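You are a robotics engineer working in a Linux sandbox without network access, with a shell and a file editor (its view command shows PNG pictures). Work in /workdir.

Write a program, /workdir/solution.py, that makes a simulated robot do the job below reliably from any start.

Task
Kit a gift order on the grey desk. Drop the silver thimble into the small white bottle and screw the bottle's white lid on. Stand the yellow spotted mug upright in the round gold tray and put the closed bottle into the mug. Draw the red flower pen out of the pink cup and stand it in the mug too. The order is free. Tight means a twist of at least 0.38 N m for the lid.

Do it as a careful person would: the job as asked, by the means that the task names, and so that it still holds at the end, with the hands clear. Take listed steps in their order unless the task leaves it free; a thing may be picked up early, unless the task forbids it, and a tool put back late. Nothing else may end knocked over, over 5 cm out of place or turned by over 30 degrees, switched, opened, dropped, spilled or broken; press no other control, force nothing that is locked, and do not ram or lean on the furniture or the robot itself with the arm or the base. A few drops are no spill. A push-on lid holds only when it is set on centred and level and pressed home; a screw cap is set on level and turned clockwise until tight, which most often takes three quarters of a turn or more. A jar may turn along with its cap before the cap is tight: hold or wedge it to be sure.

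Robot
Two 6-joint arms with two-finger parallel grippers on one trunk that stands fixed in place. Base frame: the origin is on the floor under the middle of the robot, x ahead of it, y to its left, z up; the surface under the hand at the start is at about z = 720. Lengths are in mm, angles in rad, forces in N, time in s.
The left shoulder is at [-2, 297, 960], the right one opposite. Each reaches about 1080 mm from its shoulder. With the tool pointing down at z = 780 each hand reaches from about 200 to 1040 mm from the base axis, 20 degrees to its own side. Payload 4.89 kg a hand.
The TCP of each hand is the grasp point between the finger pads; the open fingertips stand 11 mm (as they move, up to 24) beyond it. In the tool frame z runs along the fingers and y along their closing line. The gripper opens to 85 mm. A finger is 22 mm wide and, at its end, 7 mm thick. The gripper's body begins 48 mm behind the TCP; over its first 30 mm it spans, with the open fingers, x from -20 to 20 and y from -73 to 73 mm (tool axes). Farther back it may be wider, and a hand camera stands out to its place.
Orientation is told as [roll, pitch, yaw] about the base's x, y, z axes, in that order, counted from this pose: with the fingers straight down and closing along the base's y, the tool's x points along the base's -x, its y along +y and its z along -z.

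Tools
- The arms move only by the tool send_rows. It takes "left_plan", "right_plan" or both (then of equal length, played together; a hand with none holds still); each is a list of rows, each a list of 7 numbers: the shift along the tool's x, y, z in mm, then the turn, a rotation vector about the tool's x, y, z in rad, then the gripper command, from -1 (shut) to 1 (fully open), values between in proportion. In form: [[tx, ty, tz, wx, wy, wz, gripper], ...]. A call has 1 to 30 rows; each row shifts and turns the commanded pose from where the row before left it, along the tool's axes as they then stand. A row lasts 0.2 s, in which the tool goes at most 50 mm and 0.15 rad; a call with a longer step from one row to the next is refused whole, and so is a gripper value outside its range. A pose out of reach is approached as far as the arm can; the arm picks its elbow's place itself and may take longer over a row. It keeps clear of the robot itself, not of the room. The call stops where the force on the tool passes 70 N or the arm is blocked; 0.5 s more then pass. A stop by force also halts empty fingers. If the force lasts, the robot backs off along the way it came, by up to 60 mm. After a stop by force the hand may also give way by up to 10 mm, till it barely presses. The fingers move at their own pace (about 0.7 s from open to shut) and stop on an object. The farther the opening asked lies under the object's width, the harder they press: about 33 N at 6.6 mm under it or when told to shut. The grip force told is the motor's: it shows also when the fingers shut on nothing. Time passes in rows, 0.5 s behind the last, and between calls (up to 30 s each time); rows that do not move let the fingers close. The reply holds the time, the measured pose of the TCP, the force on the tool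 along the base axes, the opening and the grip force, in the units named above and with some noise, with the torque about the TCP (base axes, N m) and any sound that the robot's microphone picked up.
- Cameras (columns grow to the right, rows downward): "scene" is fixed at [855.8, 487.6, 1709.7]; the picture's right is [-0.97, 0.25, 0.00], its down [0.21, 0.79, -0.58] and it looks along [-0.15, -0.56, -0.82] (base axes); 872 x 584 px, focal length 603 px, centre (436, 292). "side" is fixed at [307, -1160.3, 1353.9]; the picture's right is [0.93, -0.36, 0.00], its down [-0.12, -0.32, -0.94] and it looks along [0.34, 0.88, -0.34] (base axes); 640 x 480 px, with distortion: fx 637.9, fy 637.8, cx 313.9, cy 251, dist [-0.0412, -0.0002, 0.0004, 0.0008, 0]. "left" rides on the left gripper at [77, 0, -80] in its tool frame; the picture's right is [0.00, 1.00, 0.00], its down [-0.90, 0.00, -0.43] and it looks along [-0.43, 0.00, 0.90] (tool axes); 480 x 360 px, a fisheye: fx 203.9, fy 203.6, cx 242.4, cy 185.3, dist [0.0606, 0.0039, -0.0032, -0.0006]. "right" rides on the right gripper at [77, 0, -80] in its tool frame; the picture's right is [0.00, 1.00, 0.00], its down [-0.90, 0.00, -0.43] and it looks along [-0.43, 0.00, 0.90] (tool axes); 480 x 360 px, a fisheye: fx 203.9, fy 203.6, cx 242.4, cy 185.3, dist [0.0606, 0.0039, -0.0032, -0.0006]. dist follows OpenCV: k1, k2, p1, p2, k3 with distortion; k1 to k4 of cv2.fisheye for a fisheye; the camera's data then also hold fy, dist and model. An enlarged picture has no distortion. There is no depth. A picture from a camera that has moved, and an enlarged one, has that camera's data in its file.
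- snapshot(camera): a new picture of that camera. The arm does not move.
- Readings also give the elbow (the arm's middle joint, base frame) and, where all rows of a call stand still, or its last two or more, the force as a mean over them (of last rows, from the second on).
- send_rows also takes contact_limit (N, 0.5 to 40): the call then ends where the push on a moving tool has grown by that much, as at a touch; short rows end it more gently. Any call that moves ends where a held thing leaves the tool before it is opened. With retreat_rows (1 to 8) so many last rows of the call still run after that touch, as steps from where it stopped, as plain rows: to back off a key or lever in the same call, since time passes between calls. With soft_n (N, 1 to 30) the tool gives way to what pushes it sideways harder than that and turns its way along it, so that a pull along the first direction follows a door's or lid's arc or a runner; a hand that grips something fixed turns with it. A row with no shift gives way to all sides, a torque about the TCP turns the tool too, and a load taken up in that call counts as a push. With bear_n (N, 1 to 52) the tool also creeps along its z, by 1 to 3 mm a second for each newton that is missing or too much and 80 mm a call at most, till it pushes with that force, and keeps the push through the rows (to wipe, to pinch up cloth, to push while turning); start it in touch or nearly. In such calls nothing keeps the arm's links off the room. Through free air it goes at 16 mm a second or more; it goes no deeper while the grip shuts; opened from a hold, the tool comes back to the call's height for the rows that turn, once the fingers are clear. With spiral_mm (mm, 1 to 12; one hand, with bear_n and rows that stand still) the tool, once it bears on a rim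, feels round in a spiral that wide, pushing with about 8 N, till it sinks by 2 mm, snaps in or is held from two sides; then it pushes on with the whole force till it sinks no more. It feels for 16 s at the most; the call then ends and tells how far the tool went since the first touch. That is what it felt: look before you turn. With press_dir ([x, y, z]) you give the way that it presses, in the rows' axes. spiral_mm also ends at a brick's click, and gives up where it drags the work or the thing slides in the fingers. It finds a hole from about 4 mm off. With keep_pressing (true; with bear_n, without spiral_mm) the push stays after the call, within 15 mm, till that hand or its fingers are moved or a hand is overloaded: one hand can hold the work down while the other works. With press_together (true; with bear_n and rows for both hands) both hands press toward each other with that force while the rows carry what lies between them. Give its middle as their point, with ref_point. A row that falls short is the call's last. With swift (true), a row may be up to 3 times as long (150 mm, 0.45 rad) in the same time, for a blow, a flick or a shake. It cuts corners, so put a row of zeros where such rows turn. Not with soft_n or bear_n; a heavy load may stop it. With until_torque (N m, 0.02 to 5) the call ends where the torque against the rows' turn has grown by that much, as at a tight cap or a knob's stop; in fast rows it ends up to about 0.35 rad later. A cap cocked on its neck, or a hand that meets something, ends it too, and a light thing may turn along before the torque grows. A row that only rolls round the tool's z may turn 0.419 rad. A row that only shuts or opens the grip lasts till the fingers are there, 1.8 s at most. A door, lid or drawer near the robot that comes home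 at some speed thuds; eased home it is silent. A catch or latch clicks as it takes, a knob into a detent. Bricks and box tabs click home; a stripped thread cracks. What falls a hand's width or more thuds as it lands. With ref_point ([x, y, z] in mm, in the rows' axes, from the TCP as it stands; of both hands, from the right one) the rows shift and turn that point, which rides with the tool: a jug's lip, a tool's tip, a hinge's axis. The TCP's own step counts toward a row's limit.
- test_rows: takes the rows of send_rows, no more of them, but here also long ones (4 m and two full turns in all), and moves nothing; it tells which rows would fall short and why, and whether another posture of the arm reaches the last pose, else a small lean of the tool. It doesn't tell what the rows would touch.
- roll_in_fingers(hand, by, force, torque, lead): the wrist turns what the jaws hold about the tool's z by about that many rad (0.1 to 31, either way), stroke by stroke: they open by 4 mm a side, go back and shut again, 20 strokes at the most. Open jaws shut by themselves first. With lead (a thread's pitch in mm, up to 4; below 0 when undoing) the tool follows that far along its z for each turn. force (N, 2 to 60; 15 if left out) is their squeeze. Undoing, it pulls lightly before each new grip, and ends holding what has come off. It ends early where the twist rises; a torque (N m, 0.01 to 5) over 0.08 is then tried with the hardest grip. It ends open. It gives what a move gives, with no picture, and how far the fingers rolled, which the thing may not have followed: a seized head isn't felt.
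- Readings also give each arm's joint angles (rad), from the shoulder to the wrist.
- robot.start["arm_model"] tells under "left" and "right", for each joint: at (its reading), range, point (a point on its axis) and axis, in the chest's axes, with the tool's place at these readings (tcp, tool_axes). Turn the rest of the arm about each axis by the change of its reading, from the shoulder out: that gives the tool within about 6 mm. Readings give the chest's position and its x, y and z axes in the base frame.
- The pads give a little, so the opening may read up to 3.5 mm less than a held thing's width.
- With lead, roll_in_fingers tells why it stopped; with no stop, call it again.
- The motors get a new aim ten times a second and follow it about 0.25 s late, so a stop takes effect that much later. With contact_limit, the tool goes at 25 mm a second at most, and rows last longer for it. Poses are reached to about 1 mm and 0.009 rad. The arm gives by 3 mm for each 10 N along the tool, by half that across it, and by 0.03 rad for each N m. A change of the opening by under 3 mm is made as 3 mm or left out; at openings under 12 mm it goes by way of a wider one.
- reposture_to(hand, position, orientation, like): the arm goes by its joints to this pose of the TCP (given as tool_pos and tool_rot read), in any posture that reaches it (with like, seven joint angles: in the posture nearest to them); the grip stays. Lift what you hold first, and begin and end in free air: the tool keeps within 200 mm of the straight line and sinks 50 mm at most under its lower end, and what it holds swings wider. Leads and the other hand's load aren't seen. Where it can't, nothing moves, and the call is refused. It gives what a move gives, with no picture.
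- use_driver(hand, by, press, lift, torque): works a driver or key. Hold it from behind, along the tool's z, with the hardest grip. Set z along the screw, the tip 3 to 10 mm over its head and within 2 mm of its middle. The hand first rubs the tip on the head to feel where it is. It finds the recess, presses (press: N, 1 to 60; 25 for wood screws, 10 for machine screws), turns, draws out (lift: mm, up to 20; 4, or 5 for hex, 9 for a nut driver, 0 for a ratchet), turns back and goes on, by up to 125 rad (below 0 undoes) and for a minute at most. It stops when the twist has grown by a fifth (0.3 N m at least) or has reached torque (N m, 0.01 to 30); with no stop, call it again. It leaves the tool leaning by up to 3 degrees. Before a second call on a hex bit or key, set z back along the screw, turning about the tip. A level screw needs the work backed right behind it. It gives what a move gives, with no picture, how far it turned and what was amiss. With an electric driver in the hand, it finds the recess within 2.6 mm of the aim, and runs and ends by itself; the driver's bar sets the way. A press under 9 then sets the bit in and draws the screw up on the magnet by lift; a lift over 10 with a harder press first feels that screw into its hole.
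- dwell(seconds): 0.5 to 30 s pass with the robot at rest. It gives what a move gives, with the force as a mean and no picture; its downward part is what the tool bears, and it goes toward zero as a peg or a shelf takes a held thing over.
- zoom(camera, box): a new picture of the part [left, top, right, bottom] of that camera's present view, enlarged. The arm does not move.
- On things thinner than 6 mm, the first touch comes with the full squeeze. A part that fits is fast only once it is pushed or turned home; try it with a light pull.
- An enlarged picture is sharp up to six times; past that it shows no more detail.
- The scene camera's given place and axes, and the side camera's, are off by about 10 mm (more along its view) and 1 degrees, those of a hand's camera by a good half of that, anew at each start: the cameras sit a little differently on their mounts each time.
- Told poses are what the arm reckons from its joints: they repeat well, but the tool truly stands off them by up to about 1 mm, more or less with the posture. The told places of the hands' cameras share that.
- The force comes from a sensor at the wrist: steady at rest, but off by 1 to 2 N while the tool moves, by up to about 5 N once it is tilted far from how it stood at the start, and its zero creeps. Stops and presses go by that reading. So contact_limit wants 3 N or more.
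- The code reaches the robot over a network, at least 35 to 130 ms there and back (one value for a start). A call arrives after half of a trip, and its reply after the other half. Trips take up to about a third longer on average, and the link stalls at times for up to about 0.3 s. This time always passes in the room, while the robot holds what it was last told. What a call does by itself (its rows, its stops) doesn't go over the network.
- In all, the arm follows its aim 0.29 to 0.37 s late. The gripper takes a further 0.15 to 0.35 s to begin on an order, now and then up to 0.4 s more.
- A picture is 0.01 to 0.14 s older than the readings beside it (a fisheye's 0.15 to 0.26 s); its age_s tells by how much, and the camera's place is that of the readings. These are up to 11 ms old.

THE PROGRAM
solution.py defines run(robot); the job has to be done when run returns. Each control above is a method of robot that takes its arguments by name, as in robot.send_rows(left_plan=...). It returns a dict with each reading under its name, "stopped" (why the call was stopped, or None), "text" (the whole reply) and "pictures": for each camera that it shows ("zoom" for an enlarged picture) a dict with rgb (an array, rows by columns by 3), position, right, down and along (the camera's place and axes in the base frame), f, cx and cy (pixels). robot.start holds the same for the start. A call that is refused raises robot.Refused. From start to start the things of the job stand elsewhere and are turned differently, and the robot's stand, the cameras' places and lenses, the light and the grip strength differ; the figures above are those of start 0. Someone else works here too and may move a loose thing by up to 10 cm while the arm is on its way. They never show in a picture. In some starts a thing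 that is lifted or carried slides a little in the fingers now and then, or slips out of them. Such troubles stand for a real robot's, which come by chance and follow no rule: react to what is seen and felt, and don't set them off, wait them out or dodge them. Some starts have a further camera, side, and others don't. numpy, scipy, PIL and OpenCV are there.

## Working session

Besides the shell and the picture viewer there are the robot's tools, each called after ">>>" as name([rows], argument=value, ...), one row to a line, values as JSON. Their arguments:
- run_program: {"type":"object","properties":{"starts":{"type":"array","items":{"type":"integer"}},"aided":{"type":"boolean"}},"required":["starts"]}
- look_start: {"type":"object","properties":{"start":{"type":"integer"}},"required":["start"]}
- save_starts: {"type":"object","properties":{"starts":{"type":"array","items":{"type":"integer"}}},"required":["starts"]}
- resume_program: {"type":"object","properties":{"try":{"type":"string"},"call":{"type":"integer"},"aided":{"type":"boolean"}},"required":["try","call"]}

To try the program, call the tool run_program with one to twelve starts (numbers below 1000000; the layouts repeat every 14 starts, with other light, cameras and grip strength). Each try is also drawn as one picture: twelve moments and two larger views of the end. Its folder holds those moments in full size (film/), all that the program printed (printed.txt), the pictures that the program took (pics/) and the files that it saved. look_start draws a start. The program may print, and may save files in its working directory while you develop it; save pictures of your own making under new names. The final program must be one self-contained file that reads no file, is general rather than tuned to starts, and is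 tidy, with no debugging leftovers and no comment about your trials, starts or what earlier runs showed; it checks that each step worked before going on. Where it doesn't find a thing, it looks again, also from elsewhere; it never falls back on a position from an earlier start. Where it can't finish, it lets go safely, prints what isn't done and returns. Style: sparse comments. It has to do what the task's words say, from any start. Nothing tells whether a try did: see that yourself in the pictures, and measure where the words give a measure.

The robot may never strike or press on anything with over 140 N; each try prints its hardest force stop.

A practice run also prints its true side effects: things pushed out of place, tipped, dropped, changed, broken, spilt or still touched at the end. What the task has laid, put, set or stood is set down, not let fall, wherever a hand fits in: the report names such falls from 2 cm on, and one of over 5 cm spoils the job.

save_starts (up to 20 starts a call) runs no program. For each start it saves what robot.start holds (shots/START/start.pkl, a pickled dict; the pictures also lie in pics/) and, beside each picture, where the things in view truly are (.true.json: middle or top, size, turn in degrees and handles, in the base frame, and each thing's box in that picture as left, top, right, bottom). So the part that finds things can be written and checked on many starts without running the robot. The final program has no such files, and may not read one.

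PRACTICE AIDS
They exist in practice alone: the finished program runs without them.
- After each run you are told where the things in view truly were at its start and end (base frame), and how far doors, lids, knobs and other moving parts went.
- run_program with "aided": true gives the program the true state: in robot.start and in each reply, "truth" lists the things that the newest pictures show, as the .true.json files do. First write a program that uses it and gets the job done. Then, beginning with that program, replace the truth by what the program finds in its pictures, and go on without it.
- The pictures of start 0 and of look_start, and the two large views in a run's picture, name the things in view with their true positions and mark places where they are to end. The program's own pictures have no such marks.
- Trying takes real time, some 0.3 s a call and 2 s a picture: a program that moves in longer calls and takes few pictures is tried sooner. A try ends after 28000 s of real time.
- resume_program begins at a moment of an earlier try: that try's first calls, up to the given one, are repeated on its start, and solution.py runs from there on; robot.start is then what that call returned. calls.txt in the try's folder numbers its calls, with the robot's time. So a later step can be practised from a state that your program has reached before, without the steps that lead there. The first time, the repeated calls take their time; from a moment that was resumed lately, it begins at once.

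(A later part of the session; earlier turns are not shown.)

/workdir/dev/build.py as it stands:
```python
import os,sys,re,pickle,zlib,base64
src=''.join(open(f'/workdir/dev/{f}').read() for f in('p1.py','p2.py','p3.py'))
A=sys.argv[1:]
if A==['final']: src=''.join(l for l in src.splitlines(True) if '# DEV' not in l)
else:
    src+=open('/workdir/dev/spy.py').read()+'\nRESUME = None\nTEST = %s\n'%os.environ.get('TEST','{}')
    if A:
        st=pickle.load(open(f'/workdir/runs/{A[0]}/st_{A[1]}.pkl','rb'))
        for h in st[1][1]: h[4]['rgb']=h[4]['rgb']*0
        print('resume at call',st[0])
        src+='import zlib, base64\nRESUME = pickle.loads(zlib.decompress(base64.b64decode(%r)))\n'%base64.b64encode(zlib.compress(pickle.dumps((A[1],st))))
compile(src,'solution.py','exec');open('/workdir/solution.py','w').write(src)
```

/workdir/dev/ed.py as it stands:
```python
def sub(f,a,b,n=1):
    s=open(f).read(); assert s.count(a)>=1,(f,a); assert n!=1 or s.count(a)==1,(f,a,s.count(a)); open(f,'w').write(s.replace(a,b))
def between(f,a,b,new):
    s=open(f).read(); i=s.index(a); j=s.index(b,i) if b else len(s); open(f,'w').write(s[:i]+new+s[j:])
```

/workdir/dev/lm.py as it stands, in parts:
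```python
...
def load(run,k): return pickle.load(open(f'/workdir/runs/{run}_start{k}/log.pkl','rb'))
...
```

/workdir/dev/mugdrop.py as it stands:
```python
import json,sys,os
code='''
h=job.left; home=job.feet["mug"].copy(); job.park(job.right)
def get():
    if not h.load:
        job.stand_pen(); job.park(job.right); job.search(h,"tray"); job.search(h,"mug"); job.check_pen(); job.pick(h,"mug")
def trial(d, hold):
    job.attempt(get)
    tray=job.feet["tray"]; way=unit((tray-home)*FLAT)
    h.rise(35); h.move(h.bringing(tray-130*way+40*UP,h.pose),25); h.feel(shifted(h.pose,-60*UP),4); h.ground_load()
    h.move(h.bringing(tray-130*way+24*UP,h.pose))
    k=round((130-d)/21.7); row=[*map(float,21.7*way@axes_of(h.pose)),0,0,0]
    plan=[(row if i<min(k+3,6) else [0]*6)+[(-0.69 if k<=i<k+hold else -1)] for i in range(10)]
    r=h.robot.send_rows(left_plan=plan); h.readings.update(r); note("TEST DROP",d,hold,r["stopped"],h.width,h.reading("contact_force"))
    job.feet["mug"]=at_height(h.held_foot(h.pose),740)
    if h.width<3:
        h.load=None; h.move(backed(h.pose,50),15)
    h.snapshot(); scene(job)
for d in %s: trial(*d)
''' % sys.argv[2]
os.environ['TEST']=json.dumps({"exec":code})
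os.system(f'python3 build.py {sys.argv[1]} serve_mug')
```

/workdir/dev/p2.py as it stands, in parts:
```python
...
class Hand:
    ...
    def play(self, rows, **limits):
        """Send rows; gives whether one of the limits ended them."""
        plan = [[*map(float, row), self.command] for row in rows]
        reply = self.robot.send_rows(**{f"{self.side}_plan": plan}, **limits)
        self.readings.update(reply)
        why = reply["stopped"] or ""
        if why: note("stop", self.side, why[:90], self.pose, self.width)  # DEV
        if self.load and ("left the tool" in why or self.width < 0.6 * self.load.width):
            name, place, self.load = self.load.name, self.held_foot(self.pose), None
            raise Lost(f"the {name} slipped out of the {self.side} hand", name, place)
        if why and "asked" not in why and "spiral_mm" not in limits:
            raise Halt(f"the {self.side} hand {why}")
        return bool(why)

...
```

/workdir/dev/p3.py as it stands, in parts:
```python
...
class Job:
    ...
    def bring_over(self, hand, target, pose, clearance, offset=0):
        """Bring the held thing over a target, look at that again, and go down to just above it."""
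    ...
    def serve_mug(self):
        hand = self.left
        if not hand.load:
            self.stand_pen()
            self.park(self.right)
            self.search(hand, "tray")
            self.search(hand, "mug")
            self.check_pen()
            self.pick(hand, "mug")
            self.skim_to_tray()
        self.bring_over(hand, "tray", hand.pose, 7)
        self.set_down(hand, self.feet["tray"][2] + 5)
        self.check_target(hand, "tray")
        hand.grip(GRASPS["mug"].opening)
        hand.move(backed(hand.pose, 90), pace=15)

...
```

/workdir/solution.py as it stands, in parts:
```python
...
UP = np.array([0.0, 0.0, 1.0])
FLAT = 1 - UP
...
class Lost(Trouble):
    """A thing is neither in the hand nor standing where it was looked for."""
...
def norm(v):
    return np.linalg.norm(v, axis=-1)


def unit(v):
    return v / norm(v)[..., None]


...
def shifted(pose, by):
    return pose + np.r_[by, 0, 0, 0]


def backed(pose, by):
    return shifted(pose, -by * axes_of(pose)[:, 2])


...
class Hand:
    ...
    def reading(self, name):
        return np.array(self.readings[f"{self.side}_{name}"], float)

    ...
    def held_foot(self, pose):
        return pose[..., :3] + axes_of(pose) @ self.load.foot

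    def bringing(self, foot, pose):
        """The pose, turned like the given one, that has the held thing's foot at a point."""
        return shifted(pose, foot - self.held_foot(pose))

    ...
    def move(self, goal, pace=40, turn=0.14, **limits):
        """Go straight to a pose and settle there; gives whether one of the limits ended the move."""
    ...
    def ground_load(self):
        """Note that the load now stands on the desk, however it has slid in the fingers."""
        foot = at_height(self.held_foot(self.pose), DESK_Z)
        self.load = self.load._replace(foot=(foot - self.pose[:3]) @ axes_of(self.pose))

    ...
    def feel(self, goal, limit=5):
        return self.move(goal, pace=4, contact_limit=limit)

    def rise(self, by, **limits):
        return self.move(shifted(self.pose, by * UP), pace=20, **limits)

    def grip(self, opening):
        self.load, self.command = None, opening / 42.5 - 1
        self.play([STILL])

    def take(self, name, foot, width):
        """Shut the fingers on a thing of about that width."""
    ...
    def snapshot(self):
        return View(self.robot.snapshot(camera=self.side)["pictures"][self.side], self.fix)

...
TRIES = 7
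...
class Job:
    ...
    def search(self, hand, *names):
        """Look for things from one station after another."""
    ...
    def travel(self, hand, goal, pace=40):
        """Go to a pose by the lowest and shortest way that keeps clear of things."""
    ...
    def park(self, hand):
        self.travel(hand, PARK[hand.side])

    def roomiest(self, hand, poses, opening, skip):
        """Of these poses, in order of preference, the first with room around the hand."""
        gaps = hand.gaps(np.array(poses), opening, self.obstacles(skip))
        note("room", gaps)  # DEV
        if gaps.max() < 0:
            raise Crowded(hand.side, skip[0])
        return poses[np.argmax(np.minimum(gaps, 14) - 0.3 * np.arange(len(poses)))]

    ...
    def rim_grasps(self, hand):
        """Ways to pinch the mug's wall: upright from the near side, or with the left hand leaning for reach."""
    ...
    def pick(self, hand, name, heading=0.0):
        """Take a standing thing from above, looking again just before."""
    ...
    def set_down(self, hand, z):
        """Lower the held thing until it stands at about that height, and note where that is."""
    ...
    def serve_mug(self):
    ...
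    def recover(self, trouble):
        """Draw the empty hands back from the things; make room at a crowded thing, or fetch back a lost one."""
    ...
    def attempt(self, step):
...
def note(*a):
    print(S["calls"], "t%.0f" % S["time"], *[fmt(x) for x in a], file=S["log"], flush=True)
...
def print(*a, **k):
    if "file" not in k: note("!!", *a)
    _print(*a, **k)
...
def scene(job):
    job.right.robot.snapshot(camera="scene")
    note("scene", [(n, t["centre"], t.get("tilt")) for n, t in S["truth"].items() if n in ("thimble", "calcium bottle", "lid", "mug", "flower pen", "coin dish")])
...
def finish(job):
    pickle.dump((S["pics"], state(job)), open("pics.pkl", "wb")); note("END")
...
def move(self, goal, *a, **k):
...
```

```bash
cd /workdir/dev; grep -E "TEST|scene|!!|take|err mug|left mug|search mug" ../runs/055_start1060/log.txt | sed -e 's/\.00//g' | cut -c1-250 | head -60
```

```text
302 t484 search mug (([698.4 -30.1 740.0] 0.90) ([790.8 65.4 740.0] 0.40) ([737.9 -207.5 740.0] 0.28)) 
303 t484 sight left mug [698.4 -30.1 740.0] (([-0.15 0.49 0] 0.83) ([-0.21 0.47 0] 0.83)) 
303 t484    err mug [-1.5 0.1] tilt 0 z (740 850)
318 t503 sight left mug [698.2 -29.6 740.0] (([-0.98 0.33 0] 0.82) ([-0.98 0.33 0] 0.82)) 
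318 t503    err mug [-2.4 0.4] tilt 0 z (740 850)
321 t509 take mug 5.30 22.10
326 t520 TEST DROP 108 2 None 2.70 [0.40 -0.70 -0.10]
329 t522 scene ((calcium bottle (807 88 843) 1) (mug (819 71 858) 1) (coin dish (864 96 752) 0) (flower pen (822 59 896) 25) (lid (807 88 875) 1))
345 t540 search mug (([831.2 93.4 740.0] 0.56) ([831.3 93.5 740.0] 0.56) ([840.9 8.3 740.0] 0.26)) 
346 t540 sight left mug [831.2 93.4 740.0] (([4.4 -5.2 0.0] 0.31)) 
347 t540 sight left mug [831.3 93.5 740.0] (([0.9 -6.3 0.0] 0.32)) 
353 t547 search mug (([831.1 103.9 740.0] 0.49) ([831.2 103.9 740.0] 0.47) ([875.3 -7.6 740.0] 0.19)) 
354 t547 sight left mug [831.1 103.9 740.0] (([2.5 -4.9 0.0] 0.33) ([10.6 -2.1 0.0] 0.32)) 
355 t547 sight left mug [831.2 103.9 740.0] (([-1.1 -3.6 0.0] 0.36) ([10.5 -2.2 0.0] 0.32)) 
360 t554 search mug (([821.7 69.5 740.0] 0.39) ([837.7 83.7 740.0] 0.33) ([970.1 -251.9 740.0] 0.32)) 
364 t560 search mug (([837.6 108.3 740.0] 0.32) ([903.8 164.5 740.0] 0.21) ([1054.8 -24.0 740.0] 0.17)) 
368 t565 search mug (([704.2 -297.4 740.0] 0.38) ([639.0 -134.8 740.0] 0.29) ([854.6 72.4 740.0] 0.25)) 
368 t565 !! Trouble: did not find the mug.
369 t565 scene ((calcium bottle (662 -140 921) 30) (mug (666 -156 933) 30) (coin dish (864 96 752) 0) (flower pen (684 -179 961) 52) (lid (675 -149 949) 30))
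382 t580 search mug (([831.7 93.1 740.0] 0.54) ([832.0 92.7 740.0] 0.53) ([841.0 8.3 740.0] 0.26)) 
383 t580 sight left mug [831.7 93.1 740.0] (([0.4 -7.0 0.0] 0.36)) 
384 t580 sight left mug [832.0 92.7 740.0] (([4.0 -5.2 0.0] 0.31)) 
387 t584 search mug (([831.5 103.9 740.0] 0.51) ([831.5 104.0 740.0] 0.51) ([921.4 -89.9 740.0] 0.17)) 
388 t584 sight left mug [831.5 103.9 740.0] (([10.5 -2.8 0.0] 0.35) ([2.5 -5.7 0.0] 0.35)) 
389 t584 sight left mug [831.5 104.0 740.0] (([-0.6 -4.7 0.0] 0.39) ([18.9 -2.2 0.0] 0.32)) 
393 t589 search mug (([821.6 69.4 740.0] 0.38) ([837.8 83.6 740.0] 0.33) ([971.5 -251.0 740.0] 0.33)) 
397 t594 search mug (([837.5 109.4 740.0] 0.32) ([904.0 166.0 740.0] 0.19) ([864.1 124.5 740.0] 0.15)) 
402 t602 search mug (([704.3 -297.7 740.0] 0.38) ([638.9 -135.6 740.0] 0.29) ([855.8 72.1 740.0] 0.25)) 
402 t602 !! Trouble: did not find the mug.
403 t602 scene ((calcium bottle (662 -141 921) 30) (mug (666 -156 933) 30) (coin dish (864 96 752) 0) (flower pen (684 -179 961) 52) (lid (675 -150 949) 30))
417 t617 search mug (([831.5 92.1 740.0] 0.53) ([831.6 91.8 740.0] 0.53) ([842.3 6.7 740.0] 0.26)) 
418 t617 sight left mug [831.5 92.1 740.0] (([3.8 -2.8 0.0] 0.31)) 
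419 t617 sight left mug [831.6 91.8 740.0] (([3.6 -2.6 0.0] 0.32)) 
422 t621 search mug (([831.6 103.6 740.0] 0.50) ([831.8 103.5 740.0] 0.49) ([873.9 -4.6 740.0] 0.19)) 
423 t621 sight left mug [831.6 103.6 740.0] (([2.0 -4.2 0.0] 0.36) ([10.6 -1.6 0.0] 0.33)) 
424 t621 sight left mug [831.8 103.5 740.0] (([-0.6 -3.3 0.0] 0.38) ([10.0 -1.8 0.0] 0.33)) 
429 t628 search mug (([821.9 69.8 740.0] 0.39) ([838.0 83.9 740.0] 0.31) ([968.8 -248.0 740.0] 0.31)) 
433 t633 search mug (([837.0 107.8 740.0] 0.33) ([902.4 164.9 740.0] 0.19) ([868.0 125.7 740.0] 0.18)) 
438 t640 search mug (([704.7 -300.2 740.0] 0.38) ([639.0 -135.8 740.0] 0.29) ([838.9 93.5 740.0] 0.26)) 
438 t640 !! Trouble: did not find the mug.
439 t640 scene ((calcium bottle (662 -141 922) 30) (mug (666 -156 933) 29) (coin dish (864 96 752) 0) (flower pen (684 -179 961) 52) (lid (675 -150 949) 30))
454 t658 search mug (([831.7 91.5 740.0] 0.50) ([830.8 92.8 740.0] 0.50) ([843.0 6.5 740.0] 0.25)) 
455 t658 sight left mug [831.7 91.5 740.0] (([3.5 -2.3 0.0] 0.33)) 
456 t658 sight left mug [830.8 92.8 740.0] (([4.1 -2.6 0.0] 0.35)) 
460 t663 search mug (([831.5 103.8 740.0] 0.50) ([831.4 104.1 740.0] 0.50) ([872.3 -2.2 740.0] 0.18)) 
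461 t663 sight left mug [831.5 103.8 740.0] (([2.0 -4.5 0.0] 0.36) ([10.1 -2.5 0.0] 0.35)) 
462 t663 sight left mug [831.4 104.1 740.0] (([2.0 -4.9 0.0] 0.36) ([18.1 -2.3 0.0] 0.32)) 
468 t671 search mug (([822.0 69.4 740.0] 0.39) ([972.2 -251.0 740.0] 0.33) ([838.1 83.1 740.0] 0.32)) 
473 t678 search mug (([837.6 107.8 740.0] 0.32) ([903.9 164.6 740.0] 0.21) ([864.0 123.6 740.0] 0.15)) 
478 t685 search mug (([704.9 -296.5 740.0] 0.38) ([838.6 95.8 740.0] 0.25) ([860.4 69.7 740.0] 0.25)) 
478 t685 !! Trouble: did not find the mug.
479 t685 scene ((calcium bottle (663 -141 920) 29) (mug (666 -156 932) 29) (coin dish (864 96 752) 0) (flower pen (684 -179 960) 52) (lid (675 -150 948) 29))
494 t702 search mug (([831.7 92.6 740.0] 0.53) ([831.7 92.5 740.0] 0.53) ([840.9 7.7 740.0] 0.26)) 
495 t702 sight left mug [831.7 92.6 740.0] (([3.4 -2.6 0.0] 0.33)) 
496 t702 sight left mug [831.7 92.5 740.0] (([-0.4 -5.0 0.0] 0.36)) 
500 t707 search mug (([831.3 104.4 740.0] 0.50) ([831.0 104.1 740.0] 0.49) ([831.1 104.2 740.0] 0.49)) 
501 t707 sight left mug [831.3 104.4 740.0] (([2.1 -5.3 0.0] 0.35) ([10.9 -2.6 0.0] 0.31)) 
502 t707 sight left mug [831.0 104.1 740.0] (([2.6 -5.1 0.0] 0.33) ([11.1 -2.4 0.0] 0.32)) 
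503 t707 sight left mug [831.1 104.2 740.0] (([2.4 -4.8 0.0] 0.36) ([18.6 -2.1 0.0] 0.33)) 
508 t714 search mug (([821.8 69.5 740.0] 0.39) ([839.8 80.8 740.0] 0.29) ([969.4 -251.7 740.0] 0.29)) 
```

```bash
cd /workdir/dev; grep -h "take mug\|take pen" ../runs/0[345]*/log.txt | awk '{print $4,$5}' | sort -k1,1 -k2,2n | awk '{a[$1]=a[$1]" "$2} END{for(k in a){n=split(a[k],v," "); print k,n,v[1],v[2],v[3],v[int(n/2)],v[n]}}'; grep -h "left the tool" ../runs/*/log.txt | awk '{print $NF}' | sort | uniq -c; python3 - <<'E'
from ed import *
sub("p2.py","self.width < 0.6 * self.load.width","self.width < self.load.width / 4")
sub("mugdrop.py","if h.width<3:","if h.width<h.load.width/4:")
E
python3 mugdrop.py 046_start1060 "[(130,2),(108,9),(87,9),(65,9),(43,9)]"
```

```text
pen 33 8.30 8.30 8.30 8.40 9.00
mug 70 3.80 3.90 3.90 7.20 9.20
     13 0.00
      1 11.20
      1 18.80
      1 26.00
resume at call 283
```

>>> resume_program(try="046_start1060", call=283, aided=true)

```text
start 1060: the program ran to its end; ended at 580 s after 94 calls; force stops 0; side effects: desk mug tipped; picture: runs/056_start1060/film.png
truly, at the start (base frame, mm): thimble middle [644.0, -57.0, 751.0], turned 26.0 degrees; calcium bottle middle [661.0, -164.0, 775.0], turned 2.0 degrees; mug middle [931.0, -223.0, 795.0], turned -45.0 degrees; coin dish middle [864.0, 97.0, 752.0], turned -149.0 degrees; flower pen middle [909.0, -423.0, 830.0], turned -22.0 degrees; scanner lid middle [612.0, -601.0, 880.0], turned to -0.0 degrees (shut 0.0, open 65.0); printer ink door middle [491.0, -533.0, 813.0], turned to -0.0 degrees (shut 0.0, open 85.0); ink cartridge middle [523.0, -565.0, 804.0], turned -135.0 degrees; printer middle [583.0, -625.0, 854.0], turned -135.0 degrees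; printer power key middle [409.0, -694.0, 872.0], slid to -0.0 (shut 0.0, open 2.0); printer copy key middle [434.0, -719.0, 872.0], slid to -0.0 (shut 0.0, open 2.0); printer scan key middle [459.0, -744.0, 872.0], slid to -0.0 (shut 0.0, open 2.0); memo pad middle [802.0, -307.0, 758.0], turned -33.0 degrees; lid middle [742.0, -35.0, 747.0], turned -45.0 degrees; memo pad middle [799.0, -304.0, 746.0], turned -45.0 degrees
truly, at the end (base frame, mm): mug middle [811.0, 12.0, 784.0], turned -27.0 degrees; coin dish middle [867.0, 97.0, 752.0], turned -151.0 degrees; flower pen middle [748.0, -29.0, 762.0], turned -41.0 degrees; lid middle [787.0, -14.0, 767.0], turned -63.0 degrees; printer ink door middle [491.0, -533.0, 813.0], turned to -0.0 degrees (shut 0.0, open 85.0); scanner lid middle [612.0, -601.0, 880.0], turned to -0.0 degrees (shut 0.0, open 65.0); ink cartridge middle [523.0, -565.0, 804.0], turned -135.0 degrees; printer power key middle [409.0, -694.0, 872.0], slid to -0.0 (shut 0.0, open 2.0); monitor power key middle [1080.0, -81.0, 758.0], slid to -0.0 (shut 0.0, open 2.0); printer copy key middle [434.0, -719.0, 872.0], slid to -0.0 (shut 0.0, open 2.0); printer middle [583.0, -625.0, 854.0], turned -135.0 degrees; memo pad middle [802.0, -307.0, 758.0], turned -33.0 degrees; memo pad middle [799.0, -304.0, 746.0], turned -45.0 degrees; printer scan key middle [459.0, -744.0, 872.0], slid to -0.0 (shut 0.0, open 2.0); monitor middle [1160.0, -45.0, 947.0], turned -123.0 degrees; keyboard tray middle [1088.0, 154.0, 626.0], slid to 0.0 (shut 0.0, open 250.0)
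truly, parts that move: scanner lid turns from 0 (shut) to 65 (open) degrees: -0 at the start, -0 to -0 on the way, -0 at the end; printer ink door turns from 0 (shut) to 85 (open) degrees: -0 at the start, -0 to -0 on the way, -0 at the end; printer power key slides from 0 (shut) to 2 (open) mm: -0 at the start, -0 to -0 on the way, -0 at the end; printer copy key slides from 0 (shut) to 2 (open) mm: -0 at the start, -0 to -0 on the way, -0 at the end; printer scan key slides from 0 (shut) to 2 (open) mm: -0 at the start, -0 to -0 on the way, -0 at the end; monitor power key slides from 0 (shut) to 2 (open) mm: -0 at the start, -0 to -0 on the way, -0 at the end; keyboard tray slides from 0 (shut) to 250 (open) mm: 0 at the start, 0 to 0 on the way, 0 at the end
TEST FAILED the mug slipped out of the left hand
```

```bash
cd /workdir/dev; grep -E "TEST|scene|!!|take" ../runs/056_start1060/log.txt | sed -e 's/\.00//g' | cut -c1-250 | head -30
```

```text
321 t509 take mug 4.40 20.70
327 t521 TEST DROP 130 2 None 0 [0.80 -0.70 -0.40]
330 t523 scene ((calcium bottle (776 48 781) 0) (mug (785 24 797) 0) (coin dish (864 97 752) 0) (flower pen (786 16 832) 29) (lid (776 48 813) 0))
365 t563 take mug 6 23.40
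370 t574 TEST DROP 108 9 None 12.80 [0.80 -0.20 -0.10]
372 t574 scene ((calcium bottle (813 74 801) 14) (mug (823 52 818) 14) (coin dish (864 97 752) 0) (flower pen (830 48 853) 37) (lid (820 79 832) 14))
376 t580 !! TEST FAILED the mug slipped out of the left hand
377 t580 scene ((calcium bottle (805 13 776) 105) (mug (814 10 783) 102) (coin dish (867 97 752) 0) (flower pen (749 -28 763) 97) (lid (790 -14 767) 105))
```

```bash
cd /workdir/dev; cat > mugtilt.py <<'E'
import json,sys,os
code='''
h=job.left; home=job.feet["mug"].copy(); job.park(job.right)
def get():
    if not h.load:
        job.search(h,"tray"); job.search(h,"mug"); job.pick(h,"mug")
def trial(d):
    tray=job.feet["tray"]; way=unit((tray-home)*FLAT)
    if norm((job.feet["mug"]-tray)[:2])<20:
        h.grip(26); p=job.roomiest(h,job.rim_grasps(h),26,("mug",)); job.travel(h,backed(p,60)); h.feel(p); h.take("mug",job.feet["mug"],6)
    else: job.attempt(get)
    h.rise(35); h.move(h.bringing(tray-d*way+40*UP,h.pose),25); h.feel(shifted(h.pose,-60*UP),4)
    h.grip(14); h.grip(40); h.rise(60); h.grip(0); note("TEST PUT",d); h.snapshot(); scene(job)
    first=[Lost("test slip","mug",tray-(d-40)*way)]
    def step():
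        if first: raise first.pop()
        job.serve_mug()
    job.attempt(step); h.snapshot(); scene(job)
for d in %s: trial(d)
job.attempt(job.check_order); finish(job)
''' % sys.argv[2]
os.environ['TEST']=json.dumps({"exec":code,"end":1})
os.system(f'python3 build.py {sys.argv[1]} serve_mug')
if len(sys.argv)>3: os.system("sed -i 's/^TRIES = 7/TRIES = %s/' ../solution.py"%sys.argv[3])
E
python3 mugtilt.py 046_start1060 "[85,48]" 2
```

```text
resume at call 283
```

>>> resume_program(try="046_start1060", call=283, aided=true)

```text
start 1060: the program ran to its end; ended at 550 s after 76 calls; force stops 0; side effects: desk mug tipped; picture: runs/057_start1060/film.png
truly, at the start (base frame, mm): thimble middle [644.0, -57.0, 751.0], turned 26.0 degrees; calcium bottle middle [661.0, -164.0, 775.0], turned 2.0 degrees; mug middle [931.0, -223.0, 795.0], turned -45.0 degrees; coin dish middle [864.0, 97.0, 752.0], turned -149.0 degrees; flower pen middle [909.0, -423.0, 830.0], turned -22.0 degrees; scanner lid middle [612.0, -601.0, 880.0], turned to -0.0 degrees (shut 0.0, open 65.0); printer ink door middle [491.0, -533.0, 813.0], turned to -0.0 degrees (shut 0.0, open 85.0); ink cartridge middle [523.0, -565.0, 804.0], turned -135.0 degrees; printer middle [583.0, -625.0, 854.0], turned -135.0 degrees; printer power key middle [409.0, -694.0, 872.0], slid to -0.0 (shut 0.0, open 2.0); printer copy key middle [434.0, -719.0, 872.0], slid to -0.0 (shut 0.0, open 2.0); printer scan key middle [459.0, -744.0, 872.0], slid to -0.0 (shut 0.0, open 2.0); memo pad middle [802.0, -307.0, 758.0], turned -33.0 degrees; lid middle [742.0, -35.0, 747.0], turned -45.0 degrees; memo pad middle [799.0, -304.0, 746.0], turned -45.0 degrees
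truly, at the end (base frame, mm): calcium bottle middle [729.0, -23.0, 765.0], turned -53.0 degrees; mug middle [753.0, -26.0, 773.0], turned -41.0 degrees; coin dish middle [864.0, 97.0, 752.0], turned -149.0 degrees; flower pen middle [719.0, -72.0, 753.0], turned -38.0 degrees; lid middle [707.0, -46.0, 762.0], turned 139.0 degrees; printer ink door middle [491.0, -533.0, 813.0], turned to -0.0 degrees (shut 0.0, open 85.0); scanner lid middle [612.0, -601.0, 880.0], turned to -0.0 degrees (shut 0.0, open 65.0); ink cartridge middle [523.0, -565.0, 804.0], turned -135.0 degrees; memo pad middle [802.0, -307.0, 758.0], turned -33.0 degrees; memo pad middle [799.0, -304.0, 746.0], turned -45.0 degrees; printer power key middle [409.0, -694.0, 872.0], slid to -0.0 (shut 0.0, open 2.0); printer copy key middle [434.0, -719.0, 872.0], slid to -0.0 (shut 0.0, open 2.0); printer middle [583.0, -625.0, 854.0], turned -135.0 degrees; printer scan key middle [459.0, -744.0, 872.0], slid to -0.0 (shut 0.0, open 2.0); pen cup middle [938.0, -428.0, 795.0], turned -45.0 degrees; small pail middle [1032.0, -311.0, 817.0], turned -75.0 degrees
truly, parts that move: scanner lid turns from 0 (shut) to 65 (open) degrees: -0 at the start, -0 to -0 on the way, -0 at the end; printer ink door turns from 0 (shut) to 85 (open) degrees: -0 at the start, -0 to -0 on the way, -0 at the end; printer power key slides from 0 (shut) to 2 (open) mm: -0 at the start, -0 to -0 on the way, -0 at the end; printer copy key slides from 0 (shut) to 2 (open) mm: -0 at the start, -0 to -0 on the way, -0 at the end; printer scan key slides from 0 (shut) to 2 (open) mm: -0 at the start, -0 to -0 on the way, -0 at the end; monitor power key slides from 0 (shut) to 2 (open) mm: -0 at the start, -0 to -0 on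 the way, -0 at the end; keyboard tray slides from 0 (shut) to 250 (open) mm: 0 at the start, 0 to 0 on the way, 0 at the end
Trouble: test slip.
Trouble: did not find the mug.
TEST FAILED did not find the mug
```

```bash
cd /workdir/dev; sed -n '/TEST PUT/,$p' ../runs/057_start1060/log.txt | grep -vE " room | moved " | sed -e 's/\.00//g' | cut -c1-200 | head -60
```

```text
318 t509 TEST PUT 85
320 t509 scene ((calcium bottle (729 -23 765) 95) (mug (753 -26 773) 90) (coin dish (864 97 752) 0) (flower pen (719 -72 753) 90) (lid (707 -46 762) 95))
320 t509 STEP step
320 t509 !! Trouble: test slip.
321 t509 scene ((calcium bottle (729 -23 765) 95) (mug (753 -26 773) 90) (coin dish (864 97 752) 0) (flower pen (719 -72 753) 90) (lid (707 -46 762) 95))
321 t509 STEP step
328 t518 search tray (([864.0 96.1 742.0] 1) ([732.8 -19.4 742.0] 0.36) ([804.2 235.0 742.0] 0.18)) 
329 t518 sight left tray [864.0 96.1 742.0] (([-0.91 0.38 0] 1)) 
329 t518    err tray [-0.95 -0.54] tilt 0 z (742 761)
334 t524 search mug (([833.3 86.5 740.0] 0.67) ([830.6 94.1 740.0] 0.51) ([740.3 5.3 740.0] 0.31)) 
335 t524 sight left mug [833.3 86.5 740.0] (([-1.8 1.0 0.0] 0.56)) 
336 t524 sight left mug [830.6 94.1 740.0] (([1.4 -6.0 0.0] 0.58)) 
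341 t530 search mug (([832.1 98.8 740.0] 0.58) ([832.1 98.9 740.0] 0.58) ([741.8 20.8 740.0] 0.29)) 
342 t530 sight left mug [832.1 98.8 740.0] (([-1.3 2.5 0.0] 0.54) ([8.8 0.2 0.0] 0.42)) 
343 t530 sight left mug [832.1 98.9 740.0] (([-1.3 2.0 0.0] 0.51) ([8.6 -0.0 0.0] 0.38)) 
346 t534 search mug (([726.3 -17.7 740.0] 0.38) ([812.2 75.8 740.0] 0.31) ([841.1 78.5 740.0] 0.28)) 
353 t544 search mug (([841.7 113.9 740.0] 0.32) ([841.6 113.9 740.0] 0.32) ([825.4 135.1 740.0] 0.22)) 
357 t550 search mug (([749.6 -230.9 740.0] 0.29) ([710.8 -46.2 740.0] 0.28) ([805.4 -309.7 740.0] 0.26)) 
357 t550 !! Trouble: did not find the mug.
358 t550 scene ((calcium bottle (729 -23 765) 95) (mug (753 -26 773) 90) (coin dish (864 97 752) 0) (flower pen (719 -72 753) 90) (lid (707 -46 762) 95))
358 t550 !! TEST FAILED did not find the mug
359 t550 scene ((calcium bottle (729 -23 765) 95) (mug (753 -26 773) 90) (coin dish (864 97 752) 0) (flower pen (719 -72 753) 90) (lid (707 -46 762) 95))
359 t550 END
```

```bash
cd /workdir/dev; cat > mugloop.py <<'E'
import json,sys,os
code='''
h=job.left; home=job.feet["mug"].copy()
for i in range(%s):
    job.attempt(job.serve_mug); h.snapshot(); note("TEST SERVED",i,h.reading("contact_force")); scene(job)
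    tray=job.feet["tray"]; way=unit((tray-home)*FLAT)
    p=job.roomiest(h,job.rim_grasps(h),26,("mug",)); job.travel(h,backed(p,60)); h.feel(p); h.take("mug",job.feet["mug"],6)
    try:
        h.rise(21); note("TEST WEIGHT",h.reading("contact_force")); h.move(shifted(h.pose,-130*way),25); h.feel(shifted(h.pose,-40*UP),4); note("TEST BACK",h.held_foot(h.pose)); h.ground_load(); h.rise(10)
        h.move(h.bringing(home+12*UP,h.pose),12); job.set_down(h,740); h.grip(26); h.move(backed(h.pose,90),15)
    except Trouble as t:
        print("TEST on the way back", t); scene(job); job.recover(t)
''' % sys.argv[2]
os.environ['TEST']=json.dumps({"exec":code})
os.system(f'python3 build.py {sys.argv[1]} serve_mug')
os.system("sed -i 's/^TRIES = 7/TRIES = 3/' ../solution.py")
E
python3 mugloop.py 047_start1072 4; tail -2 ../runs/047_start1072/calls.txt
```

```text
resume at call 328
399 622.8 s send_rows
400 624.1 s send_rows
```

>>> resume_program(try="047_start1072", call=328, aided=true)

```text
start 1072: the program ran to its end; ended at 1112 s after 394 calls; force stops 0; side effects: none; picture: runs/058_start1072/film.png
truly, at the start (base frame, mm): thimble middle [562.0, -165.0, 751.0], turned 91.0 degrees; calcium bottle middle [670.0, -274.0, 775.0], turned 85.0 degrees; mug middle [860.0, -294.0, 795.0], turned -45.0 degrees; coin dish middle [870.0, 31.0, 752.0], turned 138.0 degrees; flower pen middle [838.0, -494.0, 830.0], turned -22.0 degrees; scanner lid middle [541.0, -672.0, 880.0], turned to -0.0 degrees (shut 0.0, open 65.0); memo pad middle [731.0, -378.0, 758.0], turned -33.0 degrees; memo pad middle [728.0, -375.0, 746.0], turned -45.0 degrees; pen cup middle [867.0, -499.0, 795.0], turned -45.0 degrees; printer ink door middle [420.0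, -604.0, 813.0], turned to -0.0 degrees (shut 0.0, open 85.0); ink cartridge middle [453.0, -636.0, 804.0], turned -135.0 degrees; lid middle [672.0, -106.0, 747.0], turned -45.0 degrees; printer middle [512.0, -696.0, 854.0], turned -135.0 degrees; small pail middle [962.0, -382.0, 817.0], turned -75.0 degrees
truly, at the end (base frame, mm): thimble middle [875.0, 45.0, 765.0], turned 88.0 degrees; calcium bottle middle [877.0, 41.0, 785.0], turned 56.0 degrees; mug middle [881.0, 21.0, 801.0], turned -48.0 degrees; coin dish middle [870.0, 31.0, 752.0], turned 138.0 degrees; flower pen middle [882.0, 11.0, 836.0], turned 55.0 degrees; printer ink door middle [420.0, -604.0, 813.0], turned to -0.0 degrees (shut 0.0, open 85.0); scanner lid middle [541.0, -672.0, 880.0], turned to -0.0 degrees (shut 0.0, open 65.0); ink cartridge middle [453.0, -636.0, 804.0], turned -135.0 degrees; memo pad middle [731.0, -378.0, 758.0], turned -33.0 degrees; memo pad middle [728.0, -375.0, 746.0], turned -45.0 degrees; printer middle [512.0, -696.0, 854.0], turned -135.0 degrees; printer power key middle [338.0, -765.0, 872.0], slid to -0.0 (shut 0.0, open 2.0)
truly, parts that move: scanner lid turns from 0 (shut) to 65 (open) degrees: -0 at the start, -0 to -0 on the way, -0 at the end; printer ink door turns from 0 (shut) to 85 (open) degrees: -0 at the start, -0 to -0 on the way, -0 at the end; printer power key slides from 0 (shut) to 2 (open) mm: -0 at the start, -0 to -0 on the way, -0 at the end; keyboard tray slides from 0 (shut) to 250 (open) mm: 0 at the start, 0 to 0 on the way, 0 at the end; top desk drawer slides from 0 (shut) to 336 (open) mm: 0 at the start, 0 to 0 on the way, 0 at the end; monitor power key slides from 0 (shut) to 2 (open) mm: -0 at the start, -0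 to -0 on the way, -0 at the end
Trouble: the mug slid in the fingers or met something.
Trouble: the mug slid in the fingers or met something.
The gift order is kitted.
```

```bash
cd /workdir/dev; grep -E "TEST|scene|!!|left the tool|down mug|BEARS" ../runs/058_start1072/log.txt | sed -e 's/\.00//g' | cut -c1-200 | head -60
```

```text
369 t584 down mug True [670.2 -76.0 12.7]
370 t586 !! Trouble: the mug slid in the fingers or met something.
371 t586 scene ((thimble (675 -67 760) 2) (calcium bottle (677 -70 781) 2) (mug (681 -87 796) 2) (coin dish (870 31 752) 0) (flower pen (684 -98 833) 25) (lid (676 -70 812) 2))
402 t630 down mug True [755.9 -29.4 4.7]
412 t645 down mug True [869.8 30.9 -3.6]
417 t650 TEST SERVED 0 [0.70 -0.40 0.30]
418 t650 scene ((thimble (879 41 765) 0) (calcium bottle (880 38 785) 0) (mug (886 21 801) 0) (coin dish (870 31 752) 0) (flower pen (892 13 838) 26) (lid (880 38 817) 0))
425 t663 TEST WEIGHT [0.7 -0.2 -2.6]
428 t669 TEST BACK [755.1 -30.4 745.3]
434 t680 down mug True [631.2 -97.0 -3.3]
472 t738 down mug True [756.0 -28.9 1.8]
479 t749 down mug True [870.6 30.2 -2.9]
484 t754 TEST SERVED 1 [0.60 0 -0.20]
485 t754 scene ((thimble (876 39 765) 0) (calcium bottle (877 37 785) 0) (mug (881 20 801) 0) (coin dish (870 31 752) 0) (flower pen (884 9 838) 26) (lid (877 37 817) 0))
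491 t766 TEST WEIGHT [0.3 -0.5 -2.4]
493 t771 TEST BACK [757.1 -31.9 743.1]
496 t778 down mug True [631.4 -97.9 -1.9]
532 t832 down mug True [756.0 -29.0 5.4]
538 t841 down mug True [869.4 31.0 3.2]
542 t846 TEST SERVED 2 [0.60 -0.30 -0.10]
543 t846 scene ((thimble (875 40 765) 0) (calcium bottle (879 37 785) 0) (mug (886 18 801) 0) (coin dish (870 31 752) 0) (flower pen (889 8 837) 27) (lid (879 37 817) 0))
554 t864 TEST WEIGHT [1.1 0.0 -2.3]
557 t870 TEST BACK [755.0 -31.2 743.1]
563 t881 down mug True [631.2 -97.6 -1.9]
598 t935 down mug True [756.0 -29.7 2.4]
605 t945 down mug True [870.4 31.5 -0.7]
609 t949 TEST SERVED 3 [0.70 -0.10 0.40]
610 t949 scene ((thimble (874 45 765) 0) (calcium bottle (877 42 785) 0) (mug (882 21 801) 0) (coin dish (870 31 752) 0) (flower pen (884 12 837) 28) (lid (877 42 817) 0))
619 t965 TEST WEIGHT [0.5 0.0 -2.8]
622 t971 TEST BACK [756.5 -31.1 744.0]
626 t979 down mug True [630.8 -97.9 -2.0]
659 t1023 down mug True [636.4 -91.5 13.4]
660 t1024 !! Trouble: the mug slid in the fingers or met something.
661 t1024 scene ((thimble (639 -79 759) 0) (calcium bottle (641 -82 779) 0) (mug (645 -103 795) 0) (coin dish (870 31 752) 0) (flower pen (645 -113 830) 28) (lid (641 -82 811) 0))
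696 t1077 down mug True [755.4 -28.2 1.9]
704 t1089 down mug True [870.8 31.3 -3.1]
722 t1112 !! The gift order is kitted.
```

```bash
cd /workdir/dev; python3 - <<'E'
from ed import *
sub("p3.py",'self.bring_over(hand, "tray", hand.pose, 7)','self.bring_over(hand, "tray", hand.pose, 10)')
E
python3 mugtilt.py 046_start1060 "[5,30,101]" 3
```

```text
resume at call 283
```

>>> resume_program(try="046_start1060", call=283, aided=true)

```text
start 1060: the program ran to its end; ended at 697 s after 203 calls; force stops 0; side effects: none; picture: runs/059_start1060/film.png
truly, at the start (base frame, mm): thimble middle [644.0, -57.0, 751.0], turned 26.0 degrees; calcium bottle middle [661.0, -164.0, 775.0], turned 2.0 degrees; mug middle [931.0, -223.0, 795.0], turned -45.0 degrees; coin dish middle [864.0, 97.0, 752.0], turned -149.0 degrees; flower pen middle [909.0, -423.0, 830.0], turned -22.0 degrees; scanner lid middle [612.0, -601.0, 880.0], turned to -0.0 degrees (shut 0.0, open 65.0); printer ink door middle [491.0, -533.0, 813.0], turned to -0.0 degrees (shut 0.0, open 85.0); ink cartridge middle [523.0, -565.0, 804.0], turned -135.0 degrees; printer middle [583.0, -625.0, 854.0], turned -135.0 degrees; printer power key middle [409.0, -694.0, 872.0], slid to -0.0 (shut 0.0, open 2.0); printer copy key middle [434.0, -719.0, 872.0], slid to -0.0 (shut 0.0, open 2.0); printer scan key middle [459.0, -744.0, 872.0], slid to -0.0 (shut 0.0, open 2.0); memo pad middle [802.0, -307.0, 758.0], turned -33.0 degrees; lid middle [742.0, -35.0, 747.0], turned -45.0 degrees; memo pad middle [799.0, -304.0, 746.0], turned -45.0 degrees
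truly, at the end (base frame, mm): mug middle [860.0, 77.0, 807.0], turned -32.0 degrees; coin dish middle [864.0, 97.0, 752.0], turned -149.0 degrees; flower pen middle [874.0, 79.0, 840.0], turned 76.0 degrees; printer ink door middle [491.0, -533.0, 813.0], turned to -0.0 degrees (shut 0.0, open 85.0); scanner lid middle [612.0, -601.0, 880.0], turned to -0.0 degrees (shut 0.0, open 65.0); ink cartridge middle [523.0, -565.0, 804.0], turned -135.0 degrees; memo pad middle [802.0, -307.0, 758.0], turned -33.0 degrees; memo pad middle [799.0, -304.0, 746.0], turned -45.0 degrees; lid middle [855.0, 98.0, 822.0], turned 108.0 degrees; printer power key middle [409.0, -694.0, 872.0], slid to -0.0 (shut 0.0, open 2.0); printer copy key middle [434.0, -719.0, 872.0], slid to -0.0 (shut 0.0, open 2.0); printer middle [583.0, -625.0, 854.0], turned -135.0 degrees; printer scan key middle [459.0, -744.0, 872.0], slid to -0.0 (shut 0.0, open 2.0); pen cup middle [938.0, -428.0, 795.0], turned -45.0 degrees; small pail middle [1032.0, -311.0, 817.0], turned -75.0 degrees
truly, parts that move: scanner lid turns from 0 (shut) to 65 (open) degrees: -0 at the start, -0 to -0 on the way, -0 at the end; printer ink door turns from 0 (shut) to 85 (open) degrees: -0 at the start, -0 to -0 on the way, -0 at the end; printer power key slides from 0 (shut) to 2 (open) mm: -0 at the start, -0 to -0 on the way, -0 at the end; printer copy key slides from 0 (shut) to 2 (open) mm: -0 at the start, -0 to -0 on the way, -0 at the end; printer scan key slides from 0 (shut) to 2 (open) mm: -0 at the start, -0 to -0 on the way, -0 at the end; monitor power key slides from 0 (shut) to 2 (open) mm: -0 at the start, -0 to -0 on the way, -0 at the end; keyboard tray slides from 0 (shut) to 250 (open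) mm: 0 at the start, 0 to 0 on the way, 0 at the end
Trouble: test slip.
Trouble: test slip.
Trouble: did not find the mug.
Trouble: did not find the mug.
TEST FAILED did not find the mug
```

```bash
cd /workdir/dev; sed -n '/TEST PUT/,$p' ../runs/059_start1060/log.txt | grep -vE " room | moved |STEP|handle" | sed -e 's/\.00//g' | cut -c1-170 | head -70
```

```text
316 t508 TEST PUT 5
318 t508 scene ((calcium bottle (861 101 785) 0) (mug (871 85 801) 0) (coin dish (864 97 752) 0) (flower pen (875 74 839) 24) (lid (861 101 817) 0))
318 t508 !! Trouble: test slip.
319 t508 scene ((calcium bottle (861 101 785) 0) (mug (871 85 801) 0) (coin dish (864 97 752) 0) (flower pen (875 74 839) 24) (lid (861 101 817) 0))
325 t516 search tray (([864.2 96.3 742.0] 0.69) ([833.3 206.2 742.0] 0.18)) 
326 t516 sight left tray [864.2 96.3 742.0] (([-0.44 -0.09 0] 0.69)) 
329 t519 search tray (([864.1 95.7 742.0] 0.69) ([916.4 78.5 742.0] 0.38) ([825.4 196.2 742.0] 0.19)) 
330 t519 sight left tray [864.1 95.7 742.0] (([-0.18 0.14 0] 0.69)) 
334 t524 search tray (([864.7 96.0 742.0] 0.71) ([922.0 132.7 742.0] 0.39) ([934.7 114.5 742.0] 0.26)) 
335 t524 sight left tray [864.7 96.0 742.0] (([-0.26 -0.11 0] 0.71)) 
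335 t524    err tray [0.4 -1.1] tilt 0 z (742 761)
339 t530 search mug (([837.0 106.5 740.0] 0.43) ([871.1 92.2 740.0] 0.38)) 
342 t533 search mug (([864.9 94.4 740.0] 0.49) ([835.0 105.0 740.0] 0.43)) 
343 t533 sight left mug [864.9 94.4 740.0] (([-3.3 2.1 0.0] 0.96) ([-3.3 2.1 0.0] 0.96)) 
343 t533    err mug [1.7 -0.0] tilt 0 z (746 856)
352 t544 pen mug [-20.6 -19.0 5.0] [0.34 -0.04 0.94] 0.51
352 t544    err pen [-2.7 -0.4 -7.6] tilt 24 z (745 933)
356 t549 sight left mug [861.5 96.5 740.0] (([3.4 -4.6 0.0] 0.69) ([3.3 -5.0 0.0] 0.67)) 
356 t549    err mug [5.1 -4.7] tilt 0 z (746 856)
359 t554 take mug 6.80 24
365 t561 sight left tray [864.4 95.9 742.0] (([-1.4 0.2 0.0] 0.71)) 
365 t561    err tray [-0.99 -0.88] tilt 0 z (742 761)
367 t565 stop left stopped in row 10 (left hand): the force on the tool changed by as much as was asked; the  [871.9 134.2 851.7 -0.04 -0.49 -0.38] 6.80
367 t565 down mug True [862.4 95.8 -5.8]
368 t565 sight left tray [863.0 96.1 742.0] (([0.09 0.44 0] 0.69)) 
368 t565    err tray [-0.90 -0.43] tilt 0 z (742 761)
372 t569 scene ((calcium bottle (865 107 785) 0) (mug (878 90 801) 0) (coin dish (864 97 752) 0) (flower pen (883 81 838) 26) (lid (865 107 817) 0))
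378 t580 take mug 6.80 23.90
381 t586 stop left stopped in row 8 (left hand): the force on the tool changed by as much as was asked; the c [848.3 115.2 871.1 -0.04 -0.50 -0.38] 6.80
385 t592 TEST PUT 30
387 t592 scene ((calcium bottle (848 94 791) 14) (mug (860 77 807) 14) (coin dish (864 97 752) 0) (flower pen (874 79 840) 40) (lid (855 98 822) 14))
387 t592 !! Trouble: test slip.
388 t592 scene ((calcium bottle (848 94 791) 14) (mug (860 77 807) 14) (coin dish (864 97 752) 0) (flower pen (874 79 840) 40) (lid (855 98 822) 14))
394 t599 search tray (([863.4 95.9 742.0] 0.61) ([881.6 90.4 742.0] 0.42) ([804.5 234.9 742.0] 0.18)) 
395 t599 sight left tray [863.4 95.9 742.0] (([-0.57 0.45 0] 0.68)) 
398 t603 search tray (([864.0 96.3 742.0] 0.60) ([899.7 79.8 742.0] 0.42)) 
399 t603 sight left tray [864.0 96.3 742.0] (([-0.59 0.20 0] 0.67)) 
402 t607 search tray (([864.0 95.9 742.0] 0.60) ([919.1 117.6 742.0] 0.40) ([909.6 129.0 742.0] 0.28)) 
403 t607 sight left tray [864.0 95.9 742.0] (([-1.3 -0.1 0.0] 0.71)) 
403 t607    err tray [-1.3 -1.2] tilt 0 z (742 761)
407 t612 search mug (([854.8 88.8 740.0] 0.46) ([834.7 103.4 740.0] 0.42)) 
408 t612 sight left mug [854.8 88.8 740.0] (([4.8 -0.1 0.0] 0.39)) 
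415 t621 search mug (([858.4 90.3 740.0] 0.47) ([833.4 104.1 740.0] 0.42) ([952.8 118.7 740.0] 0.17)) 
416 t621 sight left mug [858.4 90.3 740.0] (([3.2 -2.2 0.0] 0.42)) 
420 t626 search mug (([857.5 93.1 740.0] 0.47) ([837.5 83.8 740.0] 0.36) ([856.3 71.5 740.0] 0.28)) 
421 t626 sight left mug [857.5 93.1 740.0] (([-14.8 -11.0 0.0] 0.46) ([-2.3 1.4 0.0] 0.33)) 
426 t633 search mug (([858.4 85.1 740.0] 0.53) ([836.8 105.3 740.0] 0.42) ([874.1 128.2 740.0] 0.22)) 
427 t633 sight left mug [858.4 85.1 740.0] (([-1.1 -4.3 0.0] 0.35)) 
432 t640 search mug (([858.3 70.5 740.0] 0.32) ([749.5 -231.6 740.0] 0.29) ([844.9 82.5 740.0] 0.28)) 
432 t640 !! Trouble: did not find the mug.
433 t640 scene ((calcium bottle (848 94 791) 14) (mug (860 77 807) 14) (coin dish (864 97 752) 0) (flower pen (874 79 840) 40) (lid (855 98 822) 14))
440 t650 search tray (([863.5 96.1 742.0] 0.61) ([881.4 90.5 742.0] 0.42) ([804.6 235.0 742.0] 0.18)) 
441 t650 sight left tray [863.5 96.1 742.0] (([-0.99 0.07 0] 0.68)) 
445 t655 search tray (([863.9 96.1 742.0] 0.60) ([899.3 80.0 742.0] 0.43)) 
446 t655 sight left tray [863.9 96.1 742.0] (([-0.88 0.36 0] 0.67)) 
450 t660 search tray (([864.1 96.1 742.0] 0.61) ([924.4 118.0 742.0] 0.42) ([924.8 118.3 742.0] 0.40)) 
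451 t660 sight left tray [864.1 96.1 742.0] (([-1.6 -0.3 0.0] 0.69)) 
454 t664 search tray (([863.4 95.3 742.0] 0.65) ([907.2 39.2 742.0] 0.46) ([902.6 54.9 742.0] 0.21)) 
455 t664 sight left tray [863.4 95.3 742.0] (([-0.26 0.78 0] 0.67)) 
456 t664 sight left tray [907.2 39.2 742.0] (([-1.0 -1.5 0.0] 0.44)) 
460 t671 search tray (([863.0 92.8 742.0] 0.60) ([807.6 -345.2 742.0] 0.19) ([794.5 -270.5 742.0] 0.18)) 
461 t671 sight left tray [863.0 92.8 742.0] (([0.6 2.9 0.0] 0.74)) 
461 t671    err tray [-0.3 -1.3] tilt 0 z (742 761)
466 t678 search mug (([855.5 89.4 740.0] 0.47) ([834.8 104.1 740.0] 0.43)) 
467 t678 sight left mug [855.5 89.4 740.0] (([3.9 -0.4 0.0] 0.40)) 
470 t681 search mug (([858.3 90.3 740.0] 0.50) ([834.0 103.7 740.0] 0.40) ([953.6 119.3 740.0] 0.12)) 
471 t681 sight left mug [858.3 90.3 740.0] (([3.5 -1.9 0.0] 0.39)) 
474 t685 search mug (([857.5 93.1 740.0] 0.46) ([837.2 83.8 740.0] 0.36) ([765.5 -197.9 740.0] 0.26)) 
475 t685 sight left mug [857.5 93.1 740.0] (([-15.0 -11.2 0.0] 0.44) ([-2.1 1.1 0.0] 0.35)) 
479 t691 search mug (([857.8 84.9 740.0] 0.50) ([837.2 106.2 740.0] 0.40) ([929.2 -19.5 740.0] 0.17)) 
```

```bash
cd /workdir/dev; python3 build.py final; python3 unused.py; awk 'length>120' /workdir/solution.py | wc -l; grep -n "DEV\|note(\|TRIES =" /workdir/solution.py; wc -l /workdir/solution.py; cp /workdir/solution.py final_v3.py; for f in p1 p2 p3; do cp $f.py $f.v3; done
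```

```text
unused run
undefined set()
0
563:TRIES = 7
1434 /workdir/solution.py
```

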